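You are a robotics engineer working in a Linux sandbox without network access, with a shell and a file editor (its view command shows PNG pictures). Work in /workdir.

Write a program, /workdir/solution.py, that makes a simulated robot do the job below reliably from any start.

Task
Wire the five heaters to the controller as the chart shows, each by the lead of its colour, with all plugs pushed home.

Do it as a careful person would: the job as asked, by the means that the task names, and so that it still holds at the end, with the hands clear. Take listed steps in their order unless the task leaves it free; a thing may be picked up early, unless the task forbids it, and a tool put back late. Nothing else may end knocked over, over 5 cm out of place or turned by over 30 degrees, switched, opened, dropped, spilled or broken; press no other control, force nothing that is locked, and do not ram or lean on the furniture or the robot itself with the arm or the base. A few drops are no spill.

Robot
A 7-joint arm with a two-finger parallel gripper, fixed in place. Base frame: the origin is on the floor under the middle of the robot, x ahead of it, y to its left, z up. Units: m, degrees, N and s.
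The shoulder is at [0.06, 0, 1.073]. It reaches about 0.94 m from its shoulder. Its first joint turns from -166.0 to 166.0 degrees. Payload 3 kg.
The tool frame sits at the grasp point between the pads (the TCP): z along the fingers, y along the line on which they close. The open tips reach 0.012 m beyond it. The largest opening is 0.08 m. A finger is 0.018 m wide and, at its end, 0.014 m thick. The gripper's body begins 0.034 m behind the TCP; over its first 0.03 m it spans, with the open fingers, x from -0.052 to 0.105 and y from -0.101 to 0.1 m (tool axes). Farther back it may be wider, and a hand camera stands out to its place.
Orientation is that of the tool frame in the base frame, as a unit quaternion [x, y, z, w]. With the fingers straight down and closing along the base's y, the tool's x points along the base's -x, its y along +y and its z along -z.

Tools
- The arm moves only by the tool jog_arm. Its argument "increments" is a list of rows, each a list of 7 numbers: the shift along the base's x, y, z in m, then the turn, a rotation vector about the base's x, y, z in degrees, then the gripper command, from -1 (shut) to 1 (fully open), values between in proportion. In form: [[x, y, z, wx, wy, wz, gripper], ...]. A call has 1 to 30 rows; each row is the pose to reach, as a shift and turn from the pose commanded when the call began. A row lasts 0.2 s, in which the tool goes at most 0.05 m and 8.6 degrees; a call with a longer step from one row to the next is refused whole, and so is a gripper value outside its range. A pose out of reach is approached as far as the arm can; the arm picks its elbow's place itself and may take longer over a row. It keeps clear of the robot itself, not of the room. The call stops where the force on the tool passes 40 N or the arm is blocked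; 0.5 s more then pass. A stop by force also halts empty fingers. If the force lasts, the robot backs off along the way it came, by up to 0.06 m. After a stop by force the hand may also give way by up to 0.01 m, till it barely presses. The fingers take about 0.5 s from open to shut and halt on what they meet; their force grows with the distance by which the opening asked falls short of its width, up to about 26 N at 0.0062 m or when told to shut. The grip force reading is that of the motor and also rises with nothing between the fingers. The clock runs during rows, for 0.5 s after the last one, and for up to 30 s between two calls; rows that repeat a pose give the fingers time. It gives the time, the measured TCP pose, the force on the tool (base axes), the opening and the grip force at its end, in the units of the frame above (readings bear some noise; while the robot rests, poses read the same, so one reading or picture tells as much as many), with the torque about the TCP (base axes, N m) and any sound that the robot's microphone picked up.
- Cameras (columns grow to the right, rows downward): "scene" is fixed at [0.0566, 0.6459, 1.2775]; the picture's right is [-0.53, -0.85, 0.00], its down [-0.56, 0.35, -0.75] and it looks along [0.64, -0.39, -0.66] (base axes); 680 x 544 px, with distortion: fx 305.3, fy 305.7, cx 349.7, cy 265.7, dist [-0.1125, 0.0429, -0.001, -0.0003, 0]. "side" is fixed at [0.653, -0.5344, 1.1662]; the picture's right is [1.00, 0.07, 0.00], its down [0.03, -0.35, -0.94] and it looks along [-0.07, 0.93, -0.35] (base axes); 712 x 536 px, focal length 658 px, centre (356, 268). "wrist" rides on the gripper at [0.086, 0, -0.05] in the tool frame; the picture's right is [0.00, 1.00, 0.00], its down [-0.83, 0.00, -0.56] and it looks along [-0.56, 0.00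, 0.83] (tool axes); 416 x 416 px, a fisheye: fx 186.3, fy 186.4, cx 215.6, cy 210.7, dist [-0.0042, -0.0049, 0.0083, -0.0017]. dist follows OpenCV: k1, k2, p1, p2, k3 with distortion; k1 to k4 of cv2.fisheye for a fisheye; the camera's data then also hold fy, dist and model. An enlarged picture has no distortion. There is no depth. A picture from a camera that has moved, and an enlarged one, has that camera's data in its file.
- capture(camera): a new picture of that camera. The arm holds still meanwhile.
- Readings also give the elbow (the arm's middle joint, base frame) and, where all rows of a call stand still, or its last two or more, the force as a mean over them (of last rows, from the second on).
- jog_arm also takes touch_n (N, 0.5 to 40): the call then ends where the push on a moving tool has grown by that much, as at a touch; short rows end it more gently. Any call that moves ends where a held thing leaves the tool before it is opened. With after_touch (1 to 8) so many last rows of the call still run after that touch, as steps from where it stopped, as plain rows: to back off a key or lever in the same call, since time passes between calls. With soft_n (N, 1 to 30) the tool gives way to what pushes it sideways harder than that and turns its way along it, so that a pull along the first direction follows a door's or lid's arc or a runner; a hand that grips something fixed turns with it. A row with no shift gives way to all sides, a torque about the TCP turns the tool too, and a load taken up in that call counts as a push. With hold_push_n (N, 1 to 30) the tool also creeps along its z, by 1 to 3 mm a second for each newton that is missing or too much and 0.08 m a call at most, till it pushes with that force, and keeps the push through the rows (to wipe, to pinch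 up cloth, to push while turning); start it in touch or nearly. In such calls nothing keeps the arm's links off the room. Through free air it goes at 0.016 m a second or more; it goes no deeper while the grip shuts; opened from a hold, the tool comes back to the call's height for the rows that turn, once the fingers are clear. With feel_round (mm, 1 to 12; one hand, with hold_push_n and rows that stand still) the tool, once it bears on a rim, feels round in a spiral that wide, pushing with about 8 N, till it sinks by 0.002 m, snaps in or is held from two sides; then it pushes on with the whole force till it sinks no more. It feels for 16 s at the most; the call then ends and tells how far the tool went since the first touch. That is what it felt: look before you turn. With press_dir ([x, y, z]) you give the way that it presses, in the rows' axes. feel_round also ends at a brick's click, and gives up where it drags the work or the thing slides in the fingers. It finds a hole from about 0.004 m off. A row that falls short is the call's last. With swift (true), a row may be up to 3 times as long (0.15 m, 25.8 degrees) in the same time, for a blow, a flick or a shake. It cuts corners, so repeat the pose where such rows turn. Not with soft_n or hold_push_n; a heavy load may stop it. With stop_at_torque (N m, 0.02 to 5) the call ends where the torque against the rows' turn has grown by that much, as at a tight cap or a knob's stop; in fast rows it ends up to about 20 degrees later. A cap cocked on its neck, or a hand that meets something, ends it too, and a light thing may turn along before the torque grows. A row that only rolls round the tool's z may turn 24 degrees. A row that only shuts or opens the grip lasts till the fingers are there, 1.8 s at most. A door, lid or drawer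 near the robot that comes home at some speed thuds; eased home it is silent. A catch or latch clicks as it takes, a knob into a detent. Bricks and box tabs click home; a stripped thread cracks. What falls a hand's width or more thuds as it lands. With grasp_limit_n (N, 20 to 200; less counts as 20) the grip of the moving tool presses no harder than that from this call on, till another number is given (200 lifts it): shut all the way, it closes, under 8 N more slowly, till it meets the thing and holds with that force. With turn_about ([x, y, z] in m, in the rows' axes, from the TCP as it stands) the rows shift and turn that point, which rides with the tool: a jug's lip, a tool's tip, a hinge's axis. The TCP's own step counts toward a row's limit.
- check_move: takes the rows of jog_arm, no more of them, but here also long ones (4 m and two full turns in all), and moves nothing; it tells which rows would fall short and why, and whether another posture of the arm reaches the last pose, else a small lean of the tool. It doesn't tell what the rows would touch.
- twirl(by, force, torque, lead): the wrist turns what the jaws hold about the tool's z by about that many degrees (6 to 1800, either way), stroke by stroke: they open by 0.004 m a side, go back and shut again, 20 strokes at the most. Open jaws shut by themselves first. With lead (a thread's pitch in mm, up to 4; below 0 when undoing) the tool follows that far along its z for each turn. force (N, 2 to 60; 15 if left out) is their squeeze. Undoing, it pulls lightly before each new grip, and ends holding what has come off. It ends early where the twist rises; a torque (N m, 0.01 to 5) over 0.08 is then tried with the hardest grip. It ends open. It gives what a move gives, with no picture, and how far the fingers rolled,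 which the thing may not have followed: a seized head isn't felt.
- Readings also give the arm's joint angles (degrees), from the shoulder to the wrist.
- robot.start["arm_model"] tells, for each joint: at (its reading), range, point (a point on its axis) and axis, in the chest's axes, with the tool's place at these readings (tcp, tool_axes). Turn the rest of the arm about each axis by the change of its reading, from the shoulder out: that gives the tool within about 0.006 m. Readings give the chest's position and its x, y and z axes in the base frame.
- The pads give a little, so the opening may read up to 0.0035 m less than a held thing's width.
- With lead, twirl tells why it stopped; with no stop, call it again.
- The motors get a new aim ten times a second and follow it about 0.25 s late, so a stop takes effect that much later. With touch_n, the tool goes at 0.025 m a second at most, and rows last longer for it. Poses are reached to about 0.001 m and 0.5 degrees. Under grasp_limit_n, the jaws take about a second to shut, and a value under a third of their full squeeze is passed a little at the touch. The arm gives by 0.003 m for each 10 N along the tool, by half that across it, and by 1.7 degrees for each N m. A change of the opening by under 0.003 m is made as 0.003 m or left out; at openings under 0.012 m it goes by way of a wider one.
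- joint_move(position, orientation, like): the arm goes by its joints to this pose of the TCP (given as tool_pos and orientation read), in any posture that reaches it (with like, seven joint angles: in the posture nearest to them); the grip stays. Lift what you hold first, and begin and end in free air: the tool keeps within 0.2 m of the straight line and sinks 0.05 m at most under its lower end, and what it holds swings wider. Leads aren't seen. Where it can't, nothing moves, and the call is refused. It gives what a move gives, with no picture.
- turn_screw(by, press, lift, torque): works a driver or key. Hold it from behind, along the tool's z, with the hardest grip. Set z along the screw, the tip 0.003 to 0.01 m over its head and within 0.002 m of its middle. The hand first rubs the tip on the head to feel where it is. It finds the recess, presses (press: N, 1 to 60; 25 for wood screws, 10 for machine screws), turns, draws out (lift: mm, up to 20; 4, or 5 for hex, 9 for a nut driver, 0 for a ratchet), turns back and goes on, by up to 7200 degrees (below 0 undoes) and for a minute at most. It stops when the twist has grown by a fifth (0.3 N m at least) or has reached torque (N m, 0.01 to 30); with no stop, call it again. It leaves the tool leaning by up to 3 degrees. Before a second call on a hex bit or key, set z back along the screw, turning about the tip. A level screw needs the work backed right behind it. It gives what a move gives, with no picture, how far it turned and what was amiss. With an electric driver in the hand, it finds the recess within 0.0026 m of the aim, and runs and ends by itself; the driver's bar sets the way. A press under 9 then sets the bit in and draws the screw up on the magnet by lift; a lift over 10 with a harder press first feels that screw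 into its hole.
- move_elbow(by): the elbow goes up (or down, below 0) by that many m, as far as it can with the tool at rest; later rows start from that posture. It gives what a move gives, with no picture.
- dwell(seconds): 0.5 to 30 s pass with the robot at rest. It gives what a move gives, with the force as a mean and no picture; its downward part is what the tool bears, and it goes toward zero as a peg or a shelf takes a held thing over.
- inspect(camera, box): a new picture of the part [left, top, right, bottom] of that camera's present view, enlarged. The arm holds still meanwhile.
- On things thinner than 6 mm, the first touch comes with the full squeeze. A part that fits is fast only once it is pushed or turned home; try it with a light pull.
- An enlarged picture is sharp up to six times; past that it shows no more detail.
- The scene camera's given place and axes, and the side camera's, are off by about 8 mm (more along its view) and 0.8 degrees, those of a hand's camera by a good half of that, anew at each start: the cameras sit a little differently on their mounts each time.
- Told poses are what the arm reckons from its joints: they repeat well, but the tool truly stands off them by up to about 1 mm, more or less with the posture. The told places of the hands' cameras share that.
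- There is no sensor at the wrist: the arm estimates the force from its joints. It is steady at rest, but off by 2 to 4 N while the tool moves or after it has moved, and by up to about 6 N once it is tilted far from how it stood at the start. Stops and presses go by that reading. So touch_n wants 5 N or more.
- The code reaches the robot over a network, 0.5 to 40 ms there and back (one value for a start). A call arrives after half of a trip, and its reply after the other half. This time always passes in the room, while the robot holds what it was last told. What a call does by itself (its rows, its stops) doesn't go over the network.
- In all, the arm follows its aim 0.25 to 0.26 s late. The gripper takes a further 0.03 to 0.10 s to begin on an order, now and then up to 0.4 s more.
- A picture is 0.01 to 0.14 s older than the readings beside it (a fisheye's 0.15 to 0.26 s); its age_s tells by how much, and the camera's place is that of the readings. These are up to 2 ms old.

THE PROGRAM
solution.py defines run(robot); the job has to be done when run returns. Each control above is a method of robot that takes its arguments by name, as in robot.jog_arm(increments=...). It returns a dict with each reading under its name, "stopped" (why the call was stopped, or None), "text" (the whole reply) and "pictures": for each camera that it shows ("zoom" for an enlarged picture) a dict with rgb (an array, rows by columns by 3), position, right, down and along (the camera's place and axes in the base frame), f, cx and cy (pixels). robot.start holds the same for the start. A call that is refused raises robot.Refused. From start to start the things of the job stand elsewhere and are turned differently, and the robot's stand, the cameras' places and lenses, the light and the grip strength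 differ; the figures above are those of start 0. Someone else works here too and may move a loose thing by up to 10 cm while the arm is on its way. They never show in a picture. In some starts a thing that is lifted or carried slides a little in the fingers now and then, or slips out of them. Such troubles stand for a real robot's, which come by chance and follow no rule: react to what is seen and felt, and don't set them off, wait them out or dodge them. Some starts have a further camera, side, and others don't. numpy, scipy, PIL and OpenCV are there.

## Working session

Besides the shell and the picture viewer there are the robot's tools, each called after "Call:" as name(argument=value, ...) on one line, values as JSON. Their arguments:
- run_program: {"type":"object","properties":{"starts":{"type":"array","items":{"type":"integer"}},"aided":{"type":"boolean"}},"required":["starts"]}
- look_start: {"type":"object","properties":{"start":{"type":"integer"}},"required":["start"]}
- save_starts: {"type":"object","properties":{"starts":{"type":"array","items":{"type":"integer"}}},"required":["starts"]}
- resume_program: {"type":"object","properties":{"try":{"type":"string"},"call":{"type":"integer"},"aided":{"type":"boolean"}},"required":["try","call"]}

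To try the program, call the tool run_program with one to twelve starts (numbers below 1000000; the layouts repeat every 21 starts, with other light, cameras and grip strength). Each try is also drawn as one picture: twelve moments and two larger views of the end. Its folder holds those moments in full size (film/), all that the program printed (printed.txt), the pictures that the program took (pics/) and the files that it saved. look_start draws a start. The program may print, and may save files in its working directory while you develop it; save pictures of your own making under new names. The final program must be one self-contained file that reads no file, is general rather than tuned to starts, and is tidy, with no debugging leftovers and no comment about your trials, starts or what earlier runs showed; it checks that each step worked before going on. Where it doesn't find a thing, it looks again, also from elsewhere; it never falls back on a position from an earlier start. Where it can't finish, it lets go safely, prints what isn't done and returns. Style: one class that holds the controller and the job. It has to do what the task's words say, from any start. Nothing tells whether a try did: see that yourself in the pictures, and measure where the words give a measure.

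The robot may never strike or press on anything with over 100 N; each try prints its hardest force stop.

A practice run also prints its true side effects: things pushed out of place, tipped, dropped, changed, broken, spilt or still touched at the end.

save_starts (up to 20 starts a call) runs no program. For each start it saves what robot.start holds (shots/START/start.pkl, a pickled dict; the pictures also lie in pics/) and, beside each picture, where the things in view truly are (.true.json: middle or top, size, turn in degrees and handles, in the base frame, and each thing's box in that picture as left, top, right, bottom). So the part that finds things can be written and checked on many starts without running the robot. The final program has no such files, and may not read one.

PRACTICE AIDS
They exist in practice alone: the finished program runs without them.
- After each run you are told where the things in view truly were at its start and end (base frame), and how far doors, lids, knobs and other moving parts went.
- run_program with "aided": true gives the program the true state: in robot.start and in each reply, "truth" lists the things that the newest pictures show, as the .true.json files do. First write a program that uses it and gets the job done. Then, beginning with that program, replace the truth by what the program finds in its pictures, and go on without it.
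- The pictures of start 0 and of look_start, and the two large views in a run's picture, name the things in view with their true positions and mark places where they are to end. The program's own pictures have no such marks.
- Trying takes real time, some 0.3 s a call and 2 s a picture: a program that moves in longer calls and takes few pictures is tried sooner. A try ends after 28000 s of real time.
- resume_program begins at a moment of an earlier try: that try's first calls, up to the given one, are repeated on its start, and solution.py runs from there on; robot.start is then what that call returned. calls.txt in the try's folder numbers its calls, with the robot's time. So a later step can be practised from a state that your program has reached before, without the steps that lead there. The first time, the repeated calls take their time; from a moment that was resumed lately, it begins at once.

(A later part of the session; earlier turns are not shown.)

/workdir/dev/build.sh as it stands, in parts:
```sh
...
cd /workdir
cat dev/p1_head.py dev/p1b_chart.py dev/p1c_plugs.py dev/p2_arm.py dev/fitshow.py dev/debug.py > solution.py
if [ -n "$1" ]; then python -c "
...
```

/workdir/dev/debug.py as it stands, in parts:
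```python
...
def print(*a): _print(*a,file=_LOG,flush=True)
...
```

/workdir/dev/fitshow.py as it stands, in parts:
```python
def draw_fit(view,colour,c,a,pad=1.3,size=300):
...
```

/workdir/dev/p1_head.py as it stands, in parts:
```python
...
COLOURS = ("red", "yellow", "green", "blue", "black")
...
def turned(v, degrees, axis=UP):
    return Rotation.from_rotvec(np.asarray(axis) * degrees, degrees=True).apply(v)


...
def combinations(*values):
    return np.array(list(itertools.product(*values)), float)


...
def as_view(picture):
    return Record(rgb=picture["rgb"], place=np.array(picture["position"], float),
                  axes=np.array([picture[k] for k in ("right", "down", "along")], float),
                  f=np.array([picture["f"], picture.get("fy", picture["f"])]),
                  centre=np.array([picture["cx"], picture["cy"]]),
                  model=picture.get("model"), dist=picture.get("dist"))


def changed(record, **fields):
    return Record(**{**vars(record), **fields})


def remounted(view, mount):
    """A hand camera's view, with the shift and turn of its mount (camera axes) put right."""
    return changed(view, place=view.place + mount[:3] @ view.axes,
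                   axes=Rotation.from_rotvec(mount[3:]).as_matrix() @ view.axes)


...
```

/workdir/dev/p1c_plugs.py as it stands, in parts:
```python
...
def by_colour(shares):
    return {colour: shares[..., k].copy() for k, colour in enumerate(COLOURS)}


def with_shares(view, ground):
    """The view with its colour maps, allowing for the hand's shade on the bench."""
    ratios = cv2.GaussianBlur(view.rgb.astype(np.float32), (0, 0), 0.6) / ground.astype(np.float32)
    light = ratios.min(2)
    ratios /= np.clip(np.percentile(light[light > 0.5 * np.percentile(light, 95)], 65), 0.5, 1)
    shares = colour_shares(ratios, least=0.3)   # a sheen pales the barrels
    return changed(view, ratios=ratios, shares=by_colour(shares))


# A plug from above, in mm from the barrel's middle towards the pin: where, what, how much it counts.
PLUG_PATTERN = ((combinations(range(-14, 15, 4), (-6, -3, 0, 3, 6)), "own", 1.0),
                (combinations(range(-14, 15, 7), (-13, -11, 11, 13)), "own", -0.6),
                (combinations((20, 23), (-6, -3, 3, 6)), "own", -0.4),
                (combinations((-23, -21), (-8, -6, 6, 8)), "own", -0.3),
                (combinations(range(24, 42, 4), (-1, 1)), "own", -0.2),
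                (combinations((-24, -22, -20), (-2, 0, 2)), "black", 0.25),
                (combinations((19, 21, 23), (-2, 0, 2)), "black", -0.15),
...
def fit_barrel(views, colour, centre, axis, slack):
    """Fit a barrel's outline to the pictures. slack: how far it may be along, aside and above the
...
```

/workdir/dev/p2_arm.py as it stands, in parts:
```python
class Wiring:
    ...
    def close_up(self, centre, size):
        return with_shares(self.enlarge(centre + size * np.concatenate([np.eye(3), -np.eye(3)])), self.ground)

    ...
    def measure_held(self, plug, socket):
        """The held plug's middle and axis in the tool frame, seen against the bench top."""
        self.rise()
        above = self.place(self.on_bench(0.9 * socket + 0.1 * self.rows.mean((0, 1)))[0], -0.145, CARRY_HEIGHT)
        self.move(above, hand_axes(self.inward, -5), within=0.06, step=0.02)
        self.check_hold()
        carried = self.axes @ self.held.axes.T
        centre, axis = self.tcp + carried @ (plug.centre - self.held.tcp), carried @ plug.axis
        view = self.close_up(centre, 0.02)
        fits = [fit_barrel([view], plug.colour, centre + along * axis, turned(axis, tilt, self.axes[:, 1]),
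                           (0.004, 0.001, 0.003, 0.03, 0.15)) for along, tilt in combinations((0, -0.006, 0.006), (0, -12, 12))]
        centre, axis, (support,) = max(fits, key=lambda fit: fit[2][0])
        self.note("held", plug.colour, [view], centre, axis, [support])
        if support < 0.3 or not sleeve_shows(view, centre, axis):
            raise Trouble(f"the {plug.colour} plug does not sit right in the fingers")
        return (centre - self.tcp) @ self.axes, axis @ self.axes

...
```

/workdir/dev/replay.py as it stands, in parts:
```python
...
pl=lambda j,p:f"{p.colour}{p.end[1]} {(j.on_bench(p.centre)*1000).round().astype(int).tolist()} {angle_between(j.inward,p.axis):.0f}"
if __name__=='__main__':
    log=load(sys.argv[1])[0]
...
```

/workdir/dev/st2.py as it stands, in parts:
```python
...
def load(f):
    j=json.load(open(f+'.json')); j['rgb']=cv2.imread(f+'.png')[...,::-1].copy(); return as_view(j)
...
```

```bash
cd /workdir && cat dev/mkheld.py dev/he.py dev/fitshow.py; ls -la *.pkl dev/*.pkl 2>/dev/null
```

```text
import pickle,glob,sys
src=''.join(open('/workdir/dev/'+f).read() for f in('p1_head.py','p1b_chart.py','p1c_plugs.py')); exec(src)
out=[]
for f in sorted(glob.glob('/workdir/runs/02[4-9]_*/log.pkl')+glob.glob('/workdir/runs/03*_*/log.pkl')+glob.glob('/workdir/runs/015_*/log.pkl')):
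    d=pickle.load(open(f,'rb')); st=d['state']; L={e['n']:e for e in d['log']}; seen=0
    for k,n,col,c,ax,sup in d['notes']:
        if k!='held': continue
        if 'start4' in f and '024' in f and n>400: continue
        e=L[n]; p=dict(e['pic']); 
        out.append(dict(run=f.split('/')[-2],n=n,col=col,c=c,ax=ax,sup=sup[0],pic=p,mount=st['mount'],ground=st['ground'],tcp=np.array(e['tool_pos']),axes=Rotation.from_quat(e['orientation']).as_matrix()))
pickle.dump(out,open('/tmp/held.pkl','wb')); print(len(out),sum(o['col']=='black' for o in out))
import pickle,sys
src=''.join(open('/workdir/dev/'+f).read() for f in('p1_head.py','p1b_chart.py','p1c_plugs.py','fitshow.py'))
for a in sys.argv[2:]:
    x,y=a.split('=>'); assert x in src; src=src.replace(x,y)
exec(src)
S=[o for o in pickle.load(open('/tmp/held.pkl','rb')) if (o['col']=='black')==(sys.argv[1]=='black')]
if sys.argv[1]!='black': S=S[::3]
ims=[];R=[]
for o in S:
    p=dict(o['pic']); p['rgb']=cv2.imdecode(p['rgb'],1); v=with_shares(remounted(as_view(p),o['mount']),o['ground'])
    A=o['axes']; c0=o['tcp']+A@[0.0006,0,0.009]; a0=A@[-np.sin(np.radians(67)),0,np.cos(np.radians(67))]
    fits=[fit_barrel([v],o['col'],c0+al*a0,turned(a0,t,A[:,1]),(0.004,0.001,0.003,0.03,0.15)) for al,t in combinations((0,-0.006,0.006),(0,-12,12))]
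    c,a,(s,)=max(fits,key=lambda f:f[2][0])
    pit=lambda a:np.degrees(np.arctan2(-(a@A)[0],(a@A)[2]))
    tip=lambda c,a:(c+0.046*a-o['tcp'])@A*1000
    R.append((s,o['sup'],np.linalg.norm(np.cross(tip(c,a)-tip(o['c'],o['ax']),a@A)),np.degrees((a@A)[1])))
    im=draw_fit(v,o['col'],c,a,1.5,160); cv2.putText(im,f"{o['run'][2:].replace('_start',':')}:{o['n']} {s:.2f}",(2,12),0,.4,(255,255,0)); cv2.putText(im,f"{pit(o['ax']):.0f}>{pit(a):.0f} y{R[-1][3]:.1f}",(2,155),0,.45,(0,255,0)); ims.append(im)
R=np.array(R); print('sup new/old',R[:,0].mean().round(3),R[:,1].mean().round(3),'min',R[:,0].min().round(2),'tip change',np.percentile(R[:,2],[50,90,100]).round(1),'yaw sd',R[:,3].std().round(2))
while len(ims)%10: ims.append(ims[0]*0)
cv2.imwrite('/workdir/m.jpg',np.vstack([np.hstack(ims[i:i+10]) for i in range(0,len(ims),10)]))
def draw_fit(view,colour,c,a,pad=1.3,size=300):
    _,sp,nm=outline(view,c,a); m=sp.mean(0); h=max(np.ptp(sp,axis=0))*pad*.62+6; k=size/(2*h)
    M=np.array([[k,0,size/2-k*m[0]],[0,k,size/2-k*m[1]]])
    im=cv2.warpAffine(cv2.convertScaleAbs(view.rgb[...,::-1].copy(),alpha=1.4),M,(size,size),flags=cv2.INTER_CUBIC)
    for p in sp: cv2.circle(im,tuple(((p*k+M[:,2])*16).astype(int)),12,(255,0,255),-1,cv2.LINE_AA,4)
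    for x in (BARREL_L/2+PIN_L,):
        p=project(view,c+x*a); cv2.circle(im,tuple(((p*k+M[:,2])*16).astype(int)),40,(0,255,255),1,cv2.LINE_AA,4)
    return cv2.rotate(im,cv2.ROTATE_180)
-rw-r--r-- 1 agent agent 439 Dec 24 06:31 dev/cal0.pkl
```

```bash
cd /workdir && python dev/mkheld.py && cat > dev/h2.py <<'EOF'
import pickle,sys
src=''.join(open('/workdir/dev/'+f).read() for f in('p1_head.py','p1b_chart.py','p1c_plugs.py','fitshow.py')); exec(src)
S=pickle.load(open('/tmp/held.pkl','rb'))
P=np.array([(np.degrees(np.arctan2(-(o['ax']@o['axes'])[0],(o['ax']@o['axes'])[2])),np.degrees((o['ax']@o['axes'])[1])) for o in S])
print(np.histogram(P[:,0],np.arange(54,86,2))); print(np.histogram(P[:,1],np.arange(-5,5.1,1)))
odd=[o for o,p in zip(S,P) if p[0]<64.5 or abs(p[1])>2]
print([(o['run'],o['n'],o['col']) for o in odd])
ims=[]
for o in odd[:16]:
    p=dict(o['pic']); p['rgb']=cv2.imdecode(p['rgb'],1); v=with_shares(remounted(as_view(p),o['mount']),o['ground'])
    sh=changed(v,rgb=np.repeat(v.shares[o['col']][...,None]*180,3,2).astype(np.uint8))
    a=draw_fit(v,o['col'],o['c'],o['ax'],1.7,200); cv2.putText(a,f"{o['run'][2:].replace('_start',':')}:{o['n']} {o['sup']:.2f}",(2,12),0,.45,(255,255,0))
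    ims+=[a,draw_fit(sh,o['col'],o['c'],o['ax'],1.7,200)]
while len(ims)%8: ims.append(ims[0]*0)
cv2.imwrite('/workdir/m.jpg',np.vstack([np.hstack(ims[i:i+8]) for i in range(0,len(ims),8)]))
EOF
python dev/h2.py
```

```text
418 95
(array([  0,   3,   5,   9,   5,  19, 290,  60,  12,   5,   0,   3,   4,
         0,   1]), array([54, 56, 58, 60, 62, 64, 66, 68, 70, 72, 74, 76, 78, 80, 82, 84]))
(array([  2,   1,   1,   6, 179, 213,  11,   2,   1,   1]), array([-5., -4., -3., -2., -1.,  0.,  1.,  2.,  3.,  4.,  5.]))
[('015_start13', 175, 'black'), ('015_start13', 201, 'black'), ('024_start1', 326, 'red'), ('024_start1', 347, 'red'), ('024_start7', 249, 'black'), ('026_start29', 85, 'black'), ('026_start29', 96, 'black'), ('026_start29', 107, 'black'), ('026_start29', 137, 'black'), ('026_start29', 190, 'black'), ('026_start29', 320, 'black'), ('026_start29', 331, 'black'), ('026_start29', 342, 'black'), ('026_start32', 68, 'blue'), ('026_start32', 141, 'black'), ('026_start32', 152, 'black'), ('026_start32', 184, 'black'), ('026_start32', 252, 'green'), ('026_start33', 84, 'black'), ('026_start33', 106, 'black'), ('026_start33', 146, 'black'), ('026_start37', 108, 'black'), ('026_start40', 721, 'green'), ('028_start64', 349, 'yellow'), ('028_start64', 411, 'red'), ('028_start64', 445, 'red'), ('028_start64', 498, 'red')]
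```

View /workdir/m.jpg

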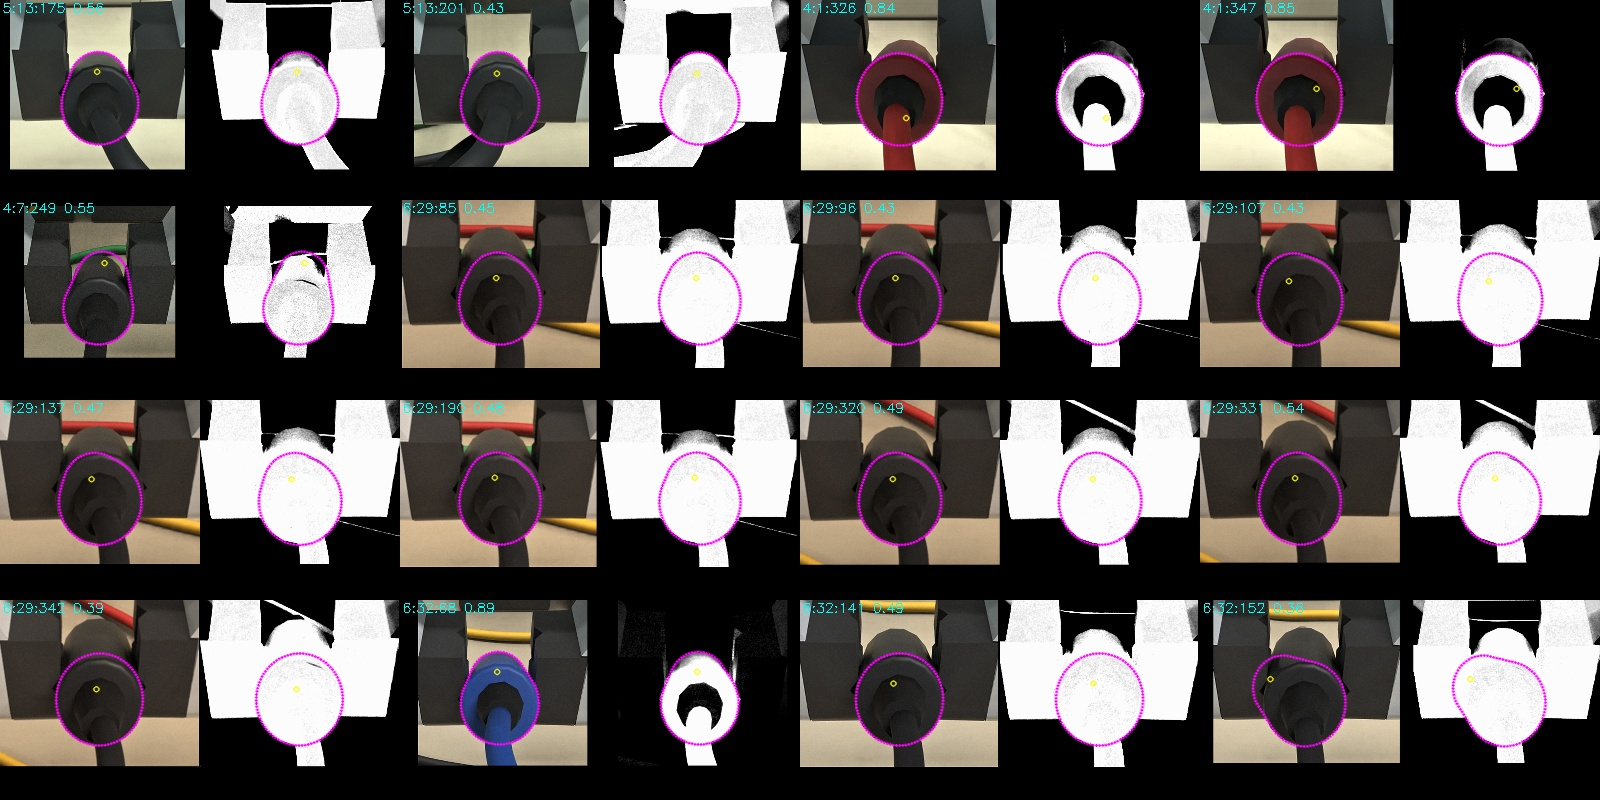

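```bash
cd /workdir && nproc && cat > dev/h3.py <<'EOF'
import pickle,sys
from multiprocessing import Pool
src=''.join(open('/workdir/dev/'+f).read() for f in('p1_head.py','p1b_chart.py','p1c_plugs.py','fitshow.py')); exec(src)
cv2.setNumThreads(1)
S=pickle.load(open('/tmp/held.pkl','rb'))
def sheen(v,col,mode):
    if mode==0: return v
    b=np.log(v.ratios+0.04).mean(2)
    others=np.max([v.shares[c] for c in COLOURS[:4] if c!=col],0)
    if mode==1: band=np.clip((-0.3-b)/0.15,0,1)*np.clip((b+1.35)/0.2,0,1)*(1-others)
    if mode==2: band=np.clip((-0.2-b)/0.15,0,1)*np.clip((b+1.2)/0.2,0,1)*(1-others)
    return changed(v,shares={**v.shares,col:np.maximum(v.shares[col],band).astype(np.float32)})
def one(a):
    i,mode=a; o=S[i]
    p=dict(o['pic']); p['rgb']=cv2.imdecode(p['rgb'],1); v=sheen(with_shares(remounted(as_view(p),o['mount']),o['ground']),o['col'],mode)
    A=o['axes']; c0=o['tcp']+A@[0.0006,0,0.0095]; a0=A@[-np.sin(np.radians(67)),0,np.cos(np.radians(67))]
    fits=[fit_barrel([v],o['col'],c0+al*a0,turned(a0,t,A[:,1]),(0.004,0.001,0.003,0.03,0.15)) for al,t in combinations((0,-0.006,0.006),(0,-12,12))]
    c,a,(s,)=max(fits,key=lambda f:f[2][0])
    pit=np.degrees(np.arctan2(-(a@A)[0],(a@A)[2])); yaw=np.degrees((a@A)[1])
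    sh=changed(v,rgb=np.repeat(v.shares[o['col']][...,None]*180,3,2).astype(np.uint8))
    im=draw_fit(v,o['col'],c,a,1.6,160); cv2.putText(im,f"{o['run'][2:].replace('_start',':')}:{o['n']} {s:.2f}",(2,12),0,.4,(255,255,0)); cv2.putText(im,f"{pit:.0f} y{yaw:.1f}",(2,155),0,.45,(0,255,0))
    return dict(s=s,pit=pit,yaw=yaw,tip=(c+0.046*a-o['tcp'])@A*1000,ax=a@A,im=im,sh=draw_fit(sh,o['col'],c,a,1.6,160),fits=[(f[0],f[1],f[2][0]) for f in fits])
if __name__=='__main__':
    for mode in map(int,sys.argv[1:]):
        with Pool(4) as P: R=P.map(one,[(i,mode) for i in range(len(S))])
        pickle.dump(R,open(f'/tmp/h3_{mode}.pkl','wb'))
        for blk in (False,True):
            r=[x for x,o in zip(R,S) if (o['col']=='black')==blk]; p=np.array([x['pit'] for x in r]); y=np.array([x['yaw'] for x in r]); s=np.array([x['s'] for x in r])
            print(mode,blk,'n',len(r),'pitch<64.5',(p<64.5).sum(),'>70',(p>70).sum(),'med',np.median(p).round(2),'iqr',np.ptp(np.percentile(p,[25,75])).round(2),'yaw>1.5',(abs(y)>1.5).sum(),'yaw sd',y.std().round(2),'sup',s.mean().round(2),s.min().round(2))
EOF
time python dev/h3.py 0 1 2
```

```text
2
0 False n 323 pitch<64.5 10 >70 12 med 67.03 iqr 0.95 yaw>1.5 8 yaw sd 0.68 sup 0.83 0.23
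0 True n 95 pitch<64.5 2 >70 12 med 67.63 iqr 1.35 yaw>1.5 0 yaw sd 0.48 sup 0.55 0.41
1 False n 323 pitch<64.5 2 >70 12 med 67.08 iqr 0.95 yaw>1.5 1 yaw sd 0.46 sup 0.82 0.57
1 True n 95 pitch<64.5 2 >70 13 med 67.53 iqr 1.57 yaw>1.5 0 yaw sd 0.47 sup 0.55 0.43
2 False n 323 pitch<64.5 2 >70 12 med 67.07 iqr 0.97 yaw>1.5 1 yaw sd 0.46 sup 0.85 0.59
2 True n 95 pitch<64.5 2 >70 13 med 67.47 iqr 1.64 yaw>1.5 0 yaw sd 0.47 sup 0.55 0.42
real	7m45.312s
user	14m48.692s
sys	0m12.245s
```

```bash
cd /workdir && cat > dev/h4.py <<'EOF'
import pickle,numpy as np,cv2
A=pickle.load(open('/tmp/h3_0.pkl','rb')); B=pickle.load(open('/tmp/h3_2.pkl','rb'))
d=np.array([np.linalg.norm(np.cross(a['tip']-b['tip'],b['ax'])) for a,b in zip(A,B)]); print(np.percentile(d,[50,80,90,95,100]).round(2))
idx=[i for i in range(len(A)) if d[i]>1.0 or B[i]['pit']<64.5 or abs(B[i]['yaw'])>1.5]; print(len(idx))
ims=[]
for i in idx[:30]: ims+=[A[i]['im'],B[i]['im']]
while len(ims)%10: ims.append(ims[0]*0)
cv2.imwrite('/workdir/m.jpg',np.vstack([np.hstack(ims[i:i+10]) for i in range(0,len(ims),10)]))
EOF
python dev/h4.py
```

```text
[ 0.04  0.07  0.11  0.16 25.24]
13
```

View /workdir/m.jpg

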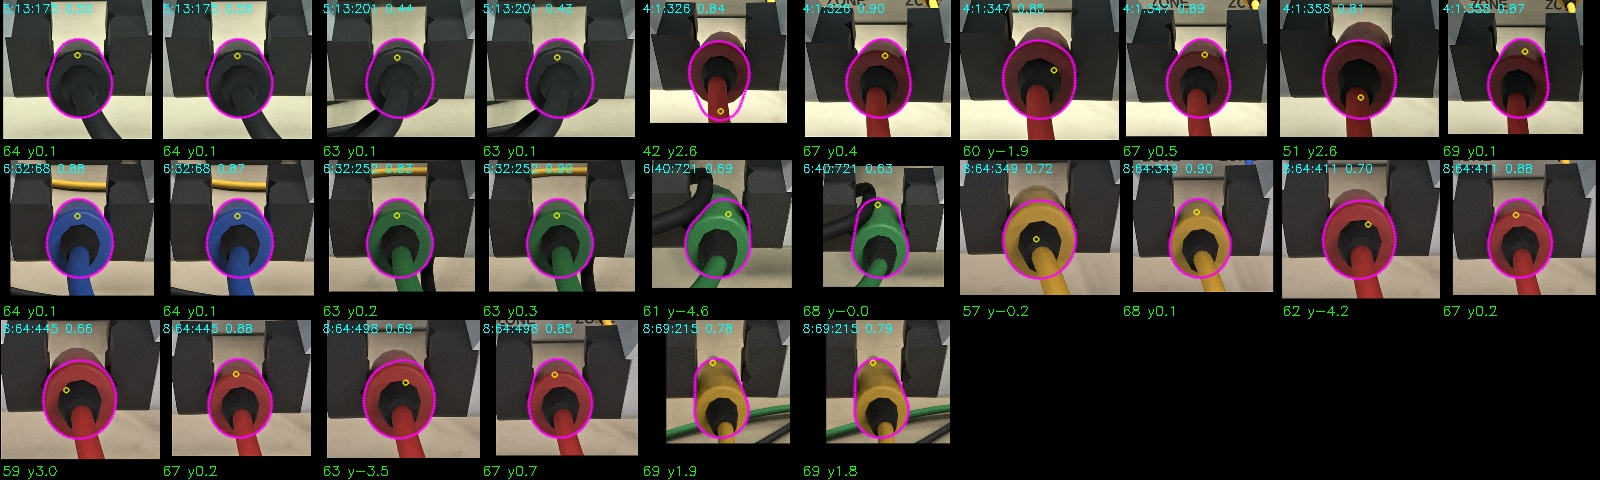

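```bash
cd /workdir && python - <<'EOF'
p='dev/p1c_plugs.py'; s=open(p).read()
def rep(a,b):
    global s
    assert s.count(a)==1,(a,s.count(a)); s=s.replace(a,b)
rep('''    return changed(view, ratios=ratios, shares=by_colour(shares))
''','''    return changed(view, ratios=ratios, shares=by_colour(shares))


def with_sheen(view, colour):
    """Seen from behind, a barrel's far end mirrors the bench: count half-dark greys as its colour."""
    bright = np.log(view.ratios + 0.04).mean(2)
    hues = np.max([view.shares[other] for other in COLOURS[:-1] if other != colour], 0)
    sheen = np.clip((-0.2 - bright) / 0.15, 0, 1) * np.clip((bright + 1.2) / 0.2, 0, 1) * (1 - hues)
    return changed(view, shares={**view.shares, colour: np.maximum(view.shares[colour], sheen).astype(np.float32)})
''')
open(p,'w').write(s)
p='dev/p2_arm.py'; s=open(p).read()
rep("        view = self.close_up(centre, 0.02)\n","        view = with_sheen(self.close_up(centre, 0.02), plug.colour)\n")
open(p,'w').write(s)
EOF
grep -h '^close' runs/028_start82/log.txt runs/028_start76/log.txt | grep black | cut -c1-100; python dev/cl.py 028_start82:83 028_start82:367 028_start82:378 028_start76:366 028_start76:399 028_start76:350
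```

```text
close 84 black at [-38.6 -10.6   7.5] yaw 88.5 pitch -0.0 sup [0.29 0.45] sleeve True
close 94 black at [-39.2  -9.8   7.5] yaw 87.9 pitch 0.0 sup [0.36 0.45] sleeve True
close 223 black at [527.4 -29.9   7.5] yaw -89.6 pitch 0.0 sup [0.75 0.89] sleeve True
close 243 black at [ 508.6 -173.8    7.5] yaw -91.1 pitch -0.0 sup [0.79 0.89] sleeve True
close 321 black at [-26.5  -9.7   7.5] yaw 88.5 pitch 0.0 sup [0.34 0.45] sleeve True
close 368 black at [ 16.  -20.3   7.5] yaw 82.5 pitch -0.0 sup [0.38 0.56] sleeve True
close 379 black at [ 16.6 -22.5   9.5] yaw 74.0 pitch -7.5 sup [0.35 0.69] sleeve False
close 390 black at [ 16.2 -20.7   7.5] yaw 82.8 pitch -0.0 sup [0.37 0.66] sleeve True
close 419 black at [ 89.6 -61.9   7.5] yaw 64.1 pitch -0.0 sup [0.72 0.93] sleeve True
close 438 black at [  75.1 -192.4    9.5] yaw 99.5 pitch -4.9 sup [0.85 0.93] sleeve True
close 107 black at [  9.2 -33.4   7.5] yaw 90.4 pitch 0.0 sup [0.48 0.82] sleeve True
close 127 black at [   6.4 -139.5    7.5] yaw 91.7 pitch 0.0 sup [0.86 0.87] sleeve True
close 351 black at [560.1 -46.    7.5] yaw -93.3 pitch -0.0 sup [0.82 0.57] sleeve True
close 367 black at [559.9 -45.9   7.5] yaw -93.3 pitch -0.0 sup [0.83 0.05] sleeve True
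close 379 black at [559.7 -46.3   7.5] yaw -93.3 pitch -0.0 sup [0.81 0.35] sleeve True
close 400 black at [ 549.8 -179.9    7.5] yaw -116.6 pitch 0.0 sup [0.75 0.15] sleeve True
close 441 black at [ 549.7 -180.3    7.5] yaw -116.6 pitch 0.0 sup [0.69 0.27] sleeve True
close 461 black at [ 574.6 -199.3    7.5] yaw -93.4 pitch -0.0 sup [0.75 0.44] sleeve TrueTraceback (most recent call last):
  File "/workdir/dev/cl.py", line 20, in <module>
    run,n=x.split(':'); j,old,(col,views,c,ax,sup),ok=redo(run,int(n))
                                                      ~~~~^^^^^^^^^^^^
  File "/workdir/dev/cl.py", line 10, in redo
    j=replay(run,call,log); old=[x for x in D['notes'] if x[1]==n and x[0]=='close'][0]
                                ~~~~~~~~~~~~~~~~~~~~~~~~~~~~~~~~~~~~~~~~~~~~~~~~~~~~^^^
IndexError: list index out of range
```

```bash
cd /workdir && python dev/cl.py 028_start82:84 028_start82:368 028_start82:379 028_start76:107 028_start76:367 028_start76:400 028_start76:351 028_start76:441; sed -n '/=== look from call 341/,/=== look from call 357/p' runs/028_start76/log.txt | cut -c1-230
```

```text
028_start82:84 black [-38.6 -10.6   7.5] [0.29 0.45] False old [-38.6 -10.6   7.5]
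028_start82:368 black [ 16.  -20.3   7.5] [0.38 0.56] False old [ 16.  -20.3   7.5]
028_start82:379 black [ 16.6 -22.5   9.5] [0.35 0.69] False old [ 16.6 -22.5   9.5]
028_start76:107 black [  9.2 -33.4   7.5] [0.48 0.82] True old [  9.2 -33.4   7.5]
028_start76:367 black [559.9 -45.9   7.5] [0.83 0.05] False old [559.9 -45.9   7.5]
028_start76:400 black [ 549.8 -179.9    7.5] [0.75 0.15] False old [ 549.8 -179.9    7.5]
028_start76:351 black [560.1 -46.    7.5] [0.82 0.57] True old [560.1 -46.    7.5]
028_start76:441 black [ 549.7 -180.3    7.5] [0.69 0.27] True old [ 549.7 -180.3    7.5]
=== look from call 341 seated 7
   #342 t612.6 d[-14.0, -56.5, 156.4] w[-10, 8, -13]  p[466.4, -193.3, 234.4] F[0, 0, 0] g0.0796 q[11, 29, 0, 92, -5, 65, -31] 
   #344 t615.4 d[-302.6, 0.6, 0.1] w[0, 0, 0]  p[164.0, -192.7, 234.2] F[0, -1, 1] g0.0796 q[27, 12, 11, 119, -4, 58, -5] 
   #346 t618.1 d[-303.4, -0.0, 0.3] w[0, 0, 0]  p[-139.5, -192.4, 234.6] F[0, -1, 1] g0.0796 q[46, 18, 23, 111, -5, 59, 25] 
unwind 348 [62.3, 17.2, 5.1, 110.7, 1.8, 59.2, 20.9] [-0.1397 -0.1923  0.2343] 619.4
plugs red0 [-192, -191, 7] 90 | green1 [484, -137, 7] -100 | black1 [555, -50, 7] -95
choose plug_in black 1 barrel cost 0.12 next [('black', 1), ('red', 0)]
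   #350 t625.6 d[691.3, 142.9, -152.8] w[-2, -34, -93]  p[551.9, -49.3, 81.9] F[1, 1, 0] g0.0277 q[26, 75, -26, 44, 4, 54, 68] 
close 351 black at [560.1 -46.    7.5] yaw -93.3 pitch -0.0 sup [0.82 0.57] sleeve True
grip 353 black1 [560, -46, 7] -93 gap 0.028 cost 1.28 up 12.0
   #354 t627.6 d[1.2, 3.6, -38.4] w[0, 0, 2]  p[553.0, -46.0, 43.2] F[1, 1, 1] g0.0277 q[24, 82, -25, 37, 4, 54, 68] 
   #355 t629.2 d[0.1, 0.3, -19.7] w[0, 0, 0] {'touch_n': 6} p[551.9, -46.6, 24.4] F[-1, 0, 0] g0.0277 q[21, 89, -24, 25, 3, 58, 69] 
   #356 t630.6 d[1.2, 1.0, -4.9] w[0, 0, 0] {'touch_n': 6} p[551.6, -46.9, 22.1] F[-1, 0, 0] g0.0277 q[22, 87, -23, 29, 2, 56, 69] 
Trying again: something is under the fingers.
   #357 t636.6 d[0.0, 0.0, 137.9] w[0, 0, 0] {'touch_n': 9} p[552.0, -47.4, 160.2] F[-1, 1, 0] g0.0277 q[27, 65, -24, 50, 1, 56, 65] 
=== look from call 357 seated 7
```

View /workdir/m.jpg

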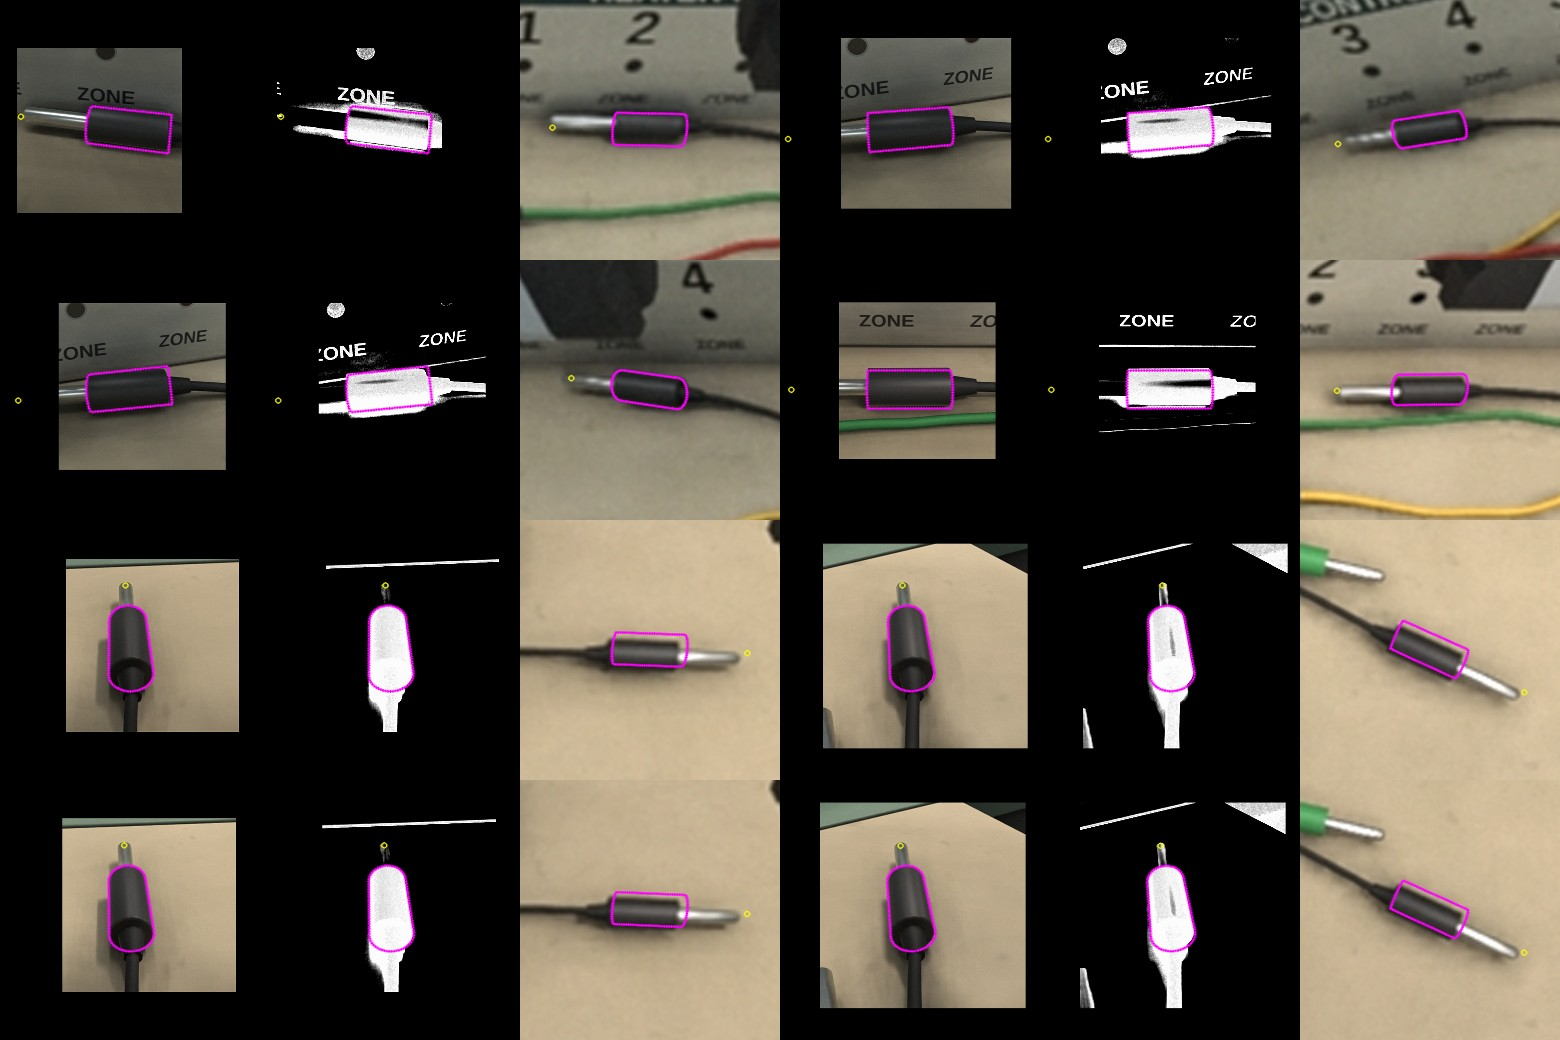

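```bash
cd /workdir && cat > dev/off.py <<'EOF'
import re,glob,numpy as np,pickle
np.set_printoptions(precision=1,suppress=True,linewidth=200)
for d in sorted(glob.glob('/workdir/runs/02[6-9]_*')+glob.glob('/workdir/runs/03*_*')):
    P=[];R=[]
    for l in open(d+'/log.txt'):
        if l.startswith('plugs'): P=[(m[0],np.array(list(map(float,m[1].split(','))))) for m in re.findall(r'([a-z]+)\d \[([^\]]*)\]',l)]
        m=re.match(r'close \d+ (\w+) at \[([^\]]*)\].*sup \[([^\]]*)\]',l)
        if m and P:
            c=np.array(m[2].split(),float); q=min((p for k,p in P if k==m[1]),key=lambda p:np.linalg.norm(p-c),default=None)
            if q is not None and abs(c[2]-7.5)<.1: R.append((c[0],*(c-q)[:2],*map(float,m[3].split())))
    if not R: continue
    R=np.array(R); st=pickle.load(open(d+'/log.pkl','rb'))['state']
    f=lambda k:(np.median(R[k,1:3],0),round(R[k,4].mean(),2)) if k.any() else None
    print(d.split('/')[-1],'left',*f(R[:,0]<150) or '','right',*f(R[:,0]>350) or '','mount',st['mount'][:3]*1000,np.degrees(st['mount'][3:]).round(2).tolist(),'z',round(st['origin'][2],4))
EOF
python dev/off.py 2>&1 | cut -c1-150
```

```text
026_start21 left [-0.2  0.2] 0.81 right [1.4 0.4] 0.84 mount [ 3.8 -3.2 -0.3] [0.59, -0.08, -0.68] z 0.7295
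026_start23 left [-0.9  0.9] 0.75 right [-0.1  1. ] 0.87 mount [ 2.2 -3.6 -4.2] [0.02, 0.22, -0.06] z 0.7287
026_start25 left [-1.1  0.3] 0.85 right [0.  0.2] 0.9 mount [ 4.8  4.8 -1.2] [-0.19, -0.01, 0.08] z 0.729
026_start29 left [-0.5  0.9] 0.85 right [0.  0.7] 0.8 mount [ 1.7 -5.7 -7.9] [0.09, 0.31, -0.46] z 0.7281
026_start31 left [-1.   0.5] 0.86 right [1.  0.9] 0.76 mount [-0.6 -1.5 -8.9] [0.03, 0.13, -0.6] z 0.7293
026_start32 left [-0.2  0.2] 0.86 right [1.1 0.5] 0.91 mount [1.3 0.9 1.7] [0.22, -0.03, 0.08] z 0.7294
026_start33 left [ 1.9 -0.1] 0.87 right [0.4 0.2] 0.91 mount [-2.4  5.2 -1.4] [-0.11, -0.18, -0.08] z 0.7305
026_start37 left [0.4 1. ] 0.81 right [1.  0.7] 0.87 mount [-2.   0.7 -4.1] [-0.16, -0.22, 0.16] z 0.7296
026_start38 left [-2.5 -0.6] 0.77 right [-1.1 -0.6] 0.87 mount [-6.1  1.8 -8.6] [0.15, -0.2, -0.36] z 0.7294
026_start40 left [0.2 0.6] 0.82 right [-0.6  0.5] 0.9 mount [ 2.3  2.1 -3.7] [-0.27, 0.29, -0.01] z 0.7296
027_start47 left [-0.3  0.7] 0.87 right [0.5 1.1] 0.8 mount [ 6.  -0.6 -0.3] [-0.1, -0.12, 0.11] z 0.7297
027_start50 left [-0.1  0.7] 0.8 right [1.8 0.9] 0.76 mount [ 0.9 -2.1 -8.7] [0.09, -0.13, -0.21] z 0.7301
027_start51 left [-0.1  0.4] 0.77 right [0.6 1. ] 0.77 mount [ 3.8 -3.5 -1.2] [0.28, -0.15, -0.05] z 0.7293
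027_start55 left [-1.5  0.1] 0.84 right [0.9 0.8] 0.8 mount [5.9 1.5 6.8] [-0.38, 0.05, -0.48] z 0.7293
027_start56 left [-0.5  0.4] 0.91 right [0.8 0.1] 0.86 mount [-0.1  6.   9.1] [0.49, 0.12, 0.28] z 0.7294
027_start57 left [-0.5 -0.4] 0.82 right [-0.5  0.2] 0.82 mount [-4.5 -3.9 -0.4] [0.03, 0.1, 0.15] z 0.7297
027_start60 left [0.8 1.1] 0.78 right [1.4 1.4] 0.76 mount [-1.1  3.7 -3.9] [0.02, 0.29, -0.11] z 0.7295
028_start61 left [1.5 0.2] 0.86 right [0. 0.] 0.88 mount [ 1.2 -1.1  0.9] [0.24, 0.21, 0.21] z 0.7307
028_start64 left [-0.1  0. ] 0.91 right [0.7 1. ] 0.89 mount [ 2.7 -4.   3.8] [0.2, -0.23, -0.31] z 0.7295
028_start65 left [0.  0.5] 0.85 right [-0.4  0.8] 0.81 mount [ 6.2 -3.8  4.4] [0.04, -0.01, -0.13] z 0.729
028_start66 left [0.1 0.5] 0.84 right [1.2 1.1] 0.8 mount [ 0.3  4.2 -5.3] [0.06, 0.34, -0.35] z 0.7295
028_start67 left [ 0.  -0.1] 0.82 right [1.2 0.5] 0.82 mount [ 1.2 -3.7  5.1] [0.28, 0.42, 0.09] z 0.7282
028_start69 left [0.5 1.5] 0.72 right [1.7 1.1] 0.77 mount [ 4.8 -0.6 -2.9] [-0.61, -0.4, 0.29] z 0.7278
028_start70 left [0.3 0.1] 0.84 right [0.5 1.2] 0.85 mount [ 2.   0.8 -3.6] [0.06, 0.28, 0.44] z 0.7293
028_start73 left [-0.6  0.9] 0.83 right [2.  0.9] 0.89 mount [-2.6  5.2 -0.2] [0.15, -0.44, -0.77] z 0.729
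028_start76 left [-0.2 -0.5] 0.86 right [3.  2.4] 0.49 mount [ 6.2 -3.4 -4.1] [-0.6, -0.71, -0.12] z 0.7296
028_start82 left [0.7 0.1] 0.73 right [0.1 0.6] 0.87 mount [-0.   0.4 -1.5] [0.19, 0.55, -0.05] z 0.7306
```

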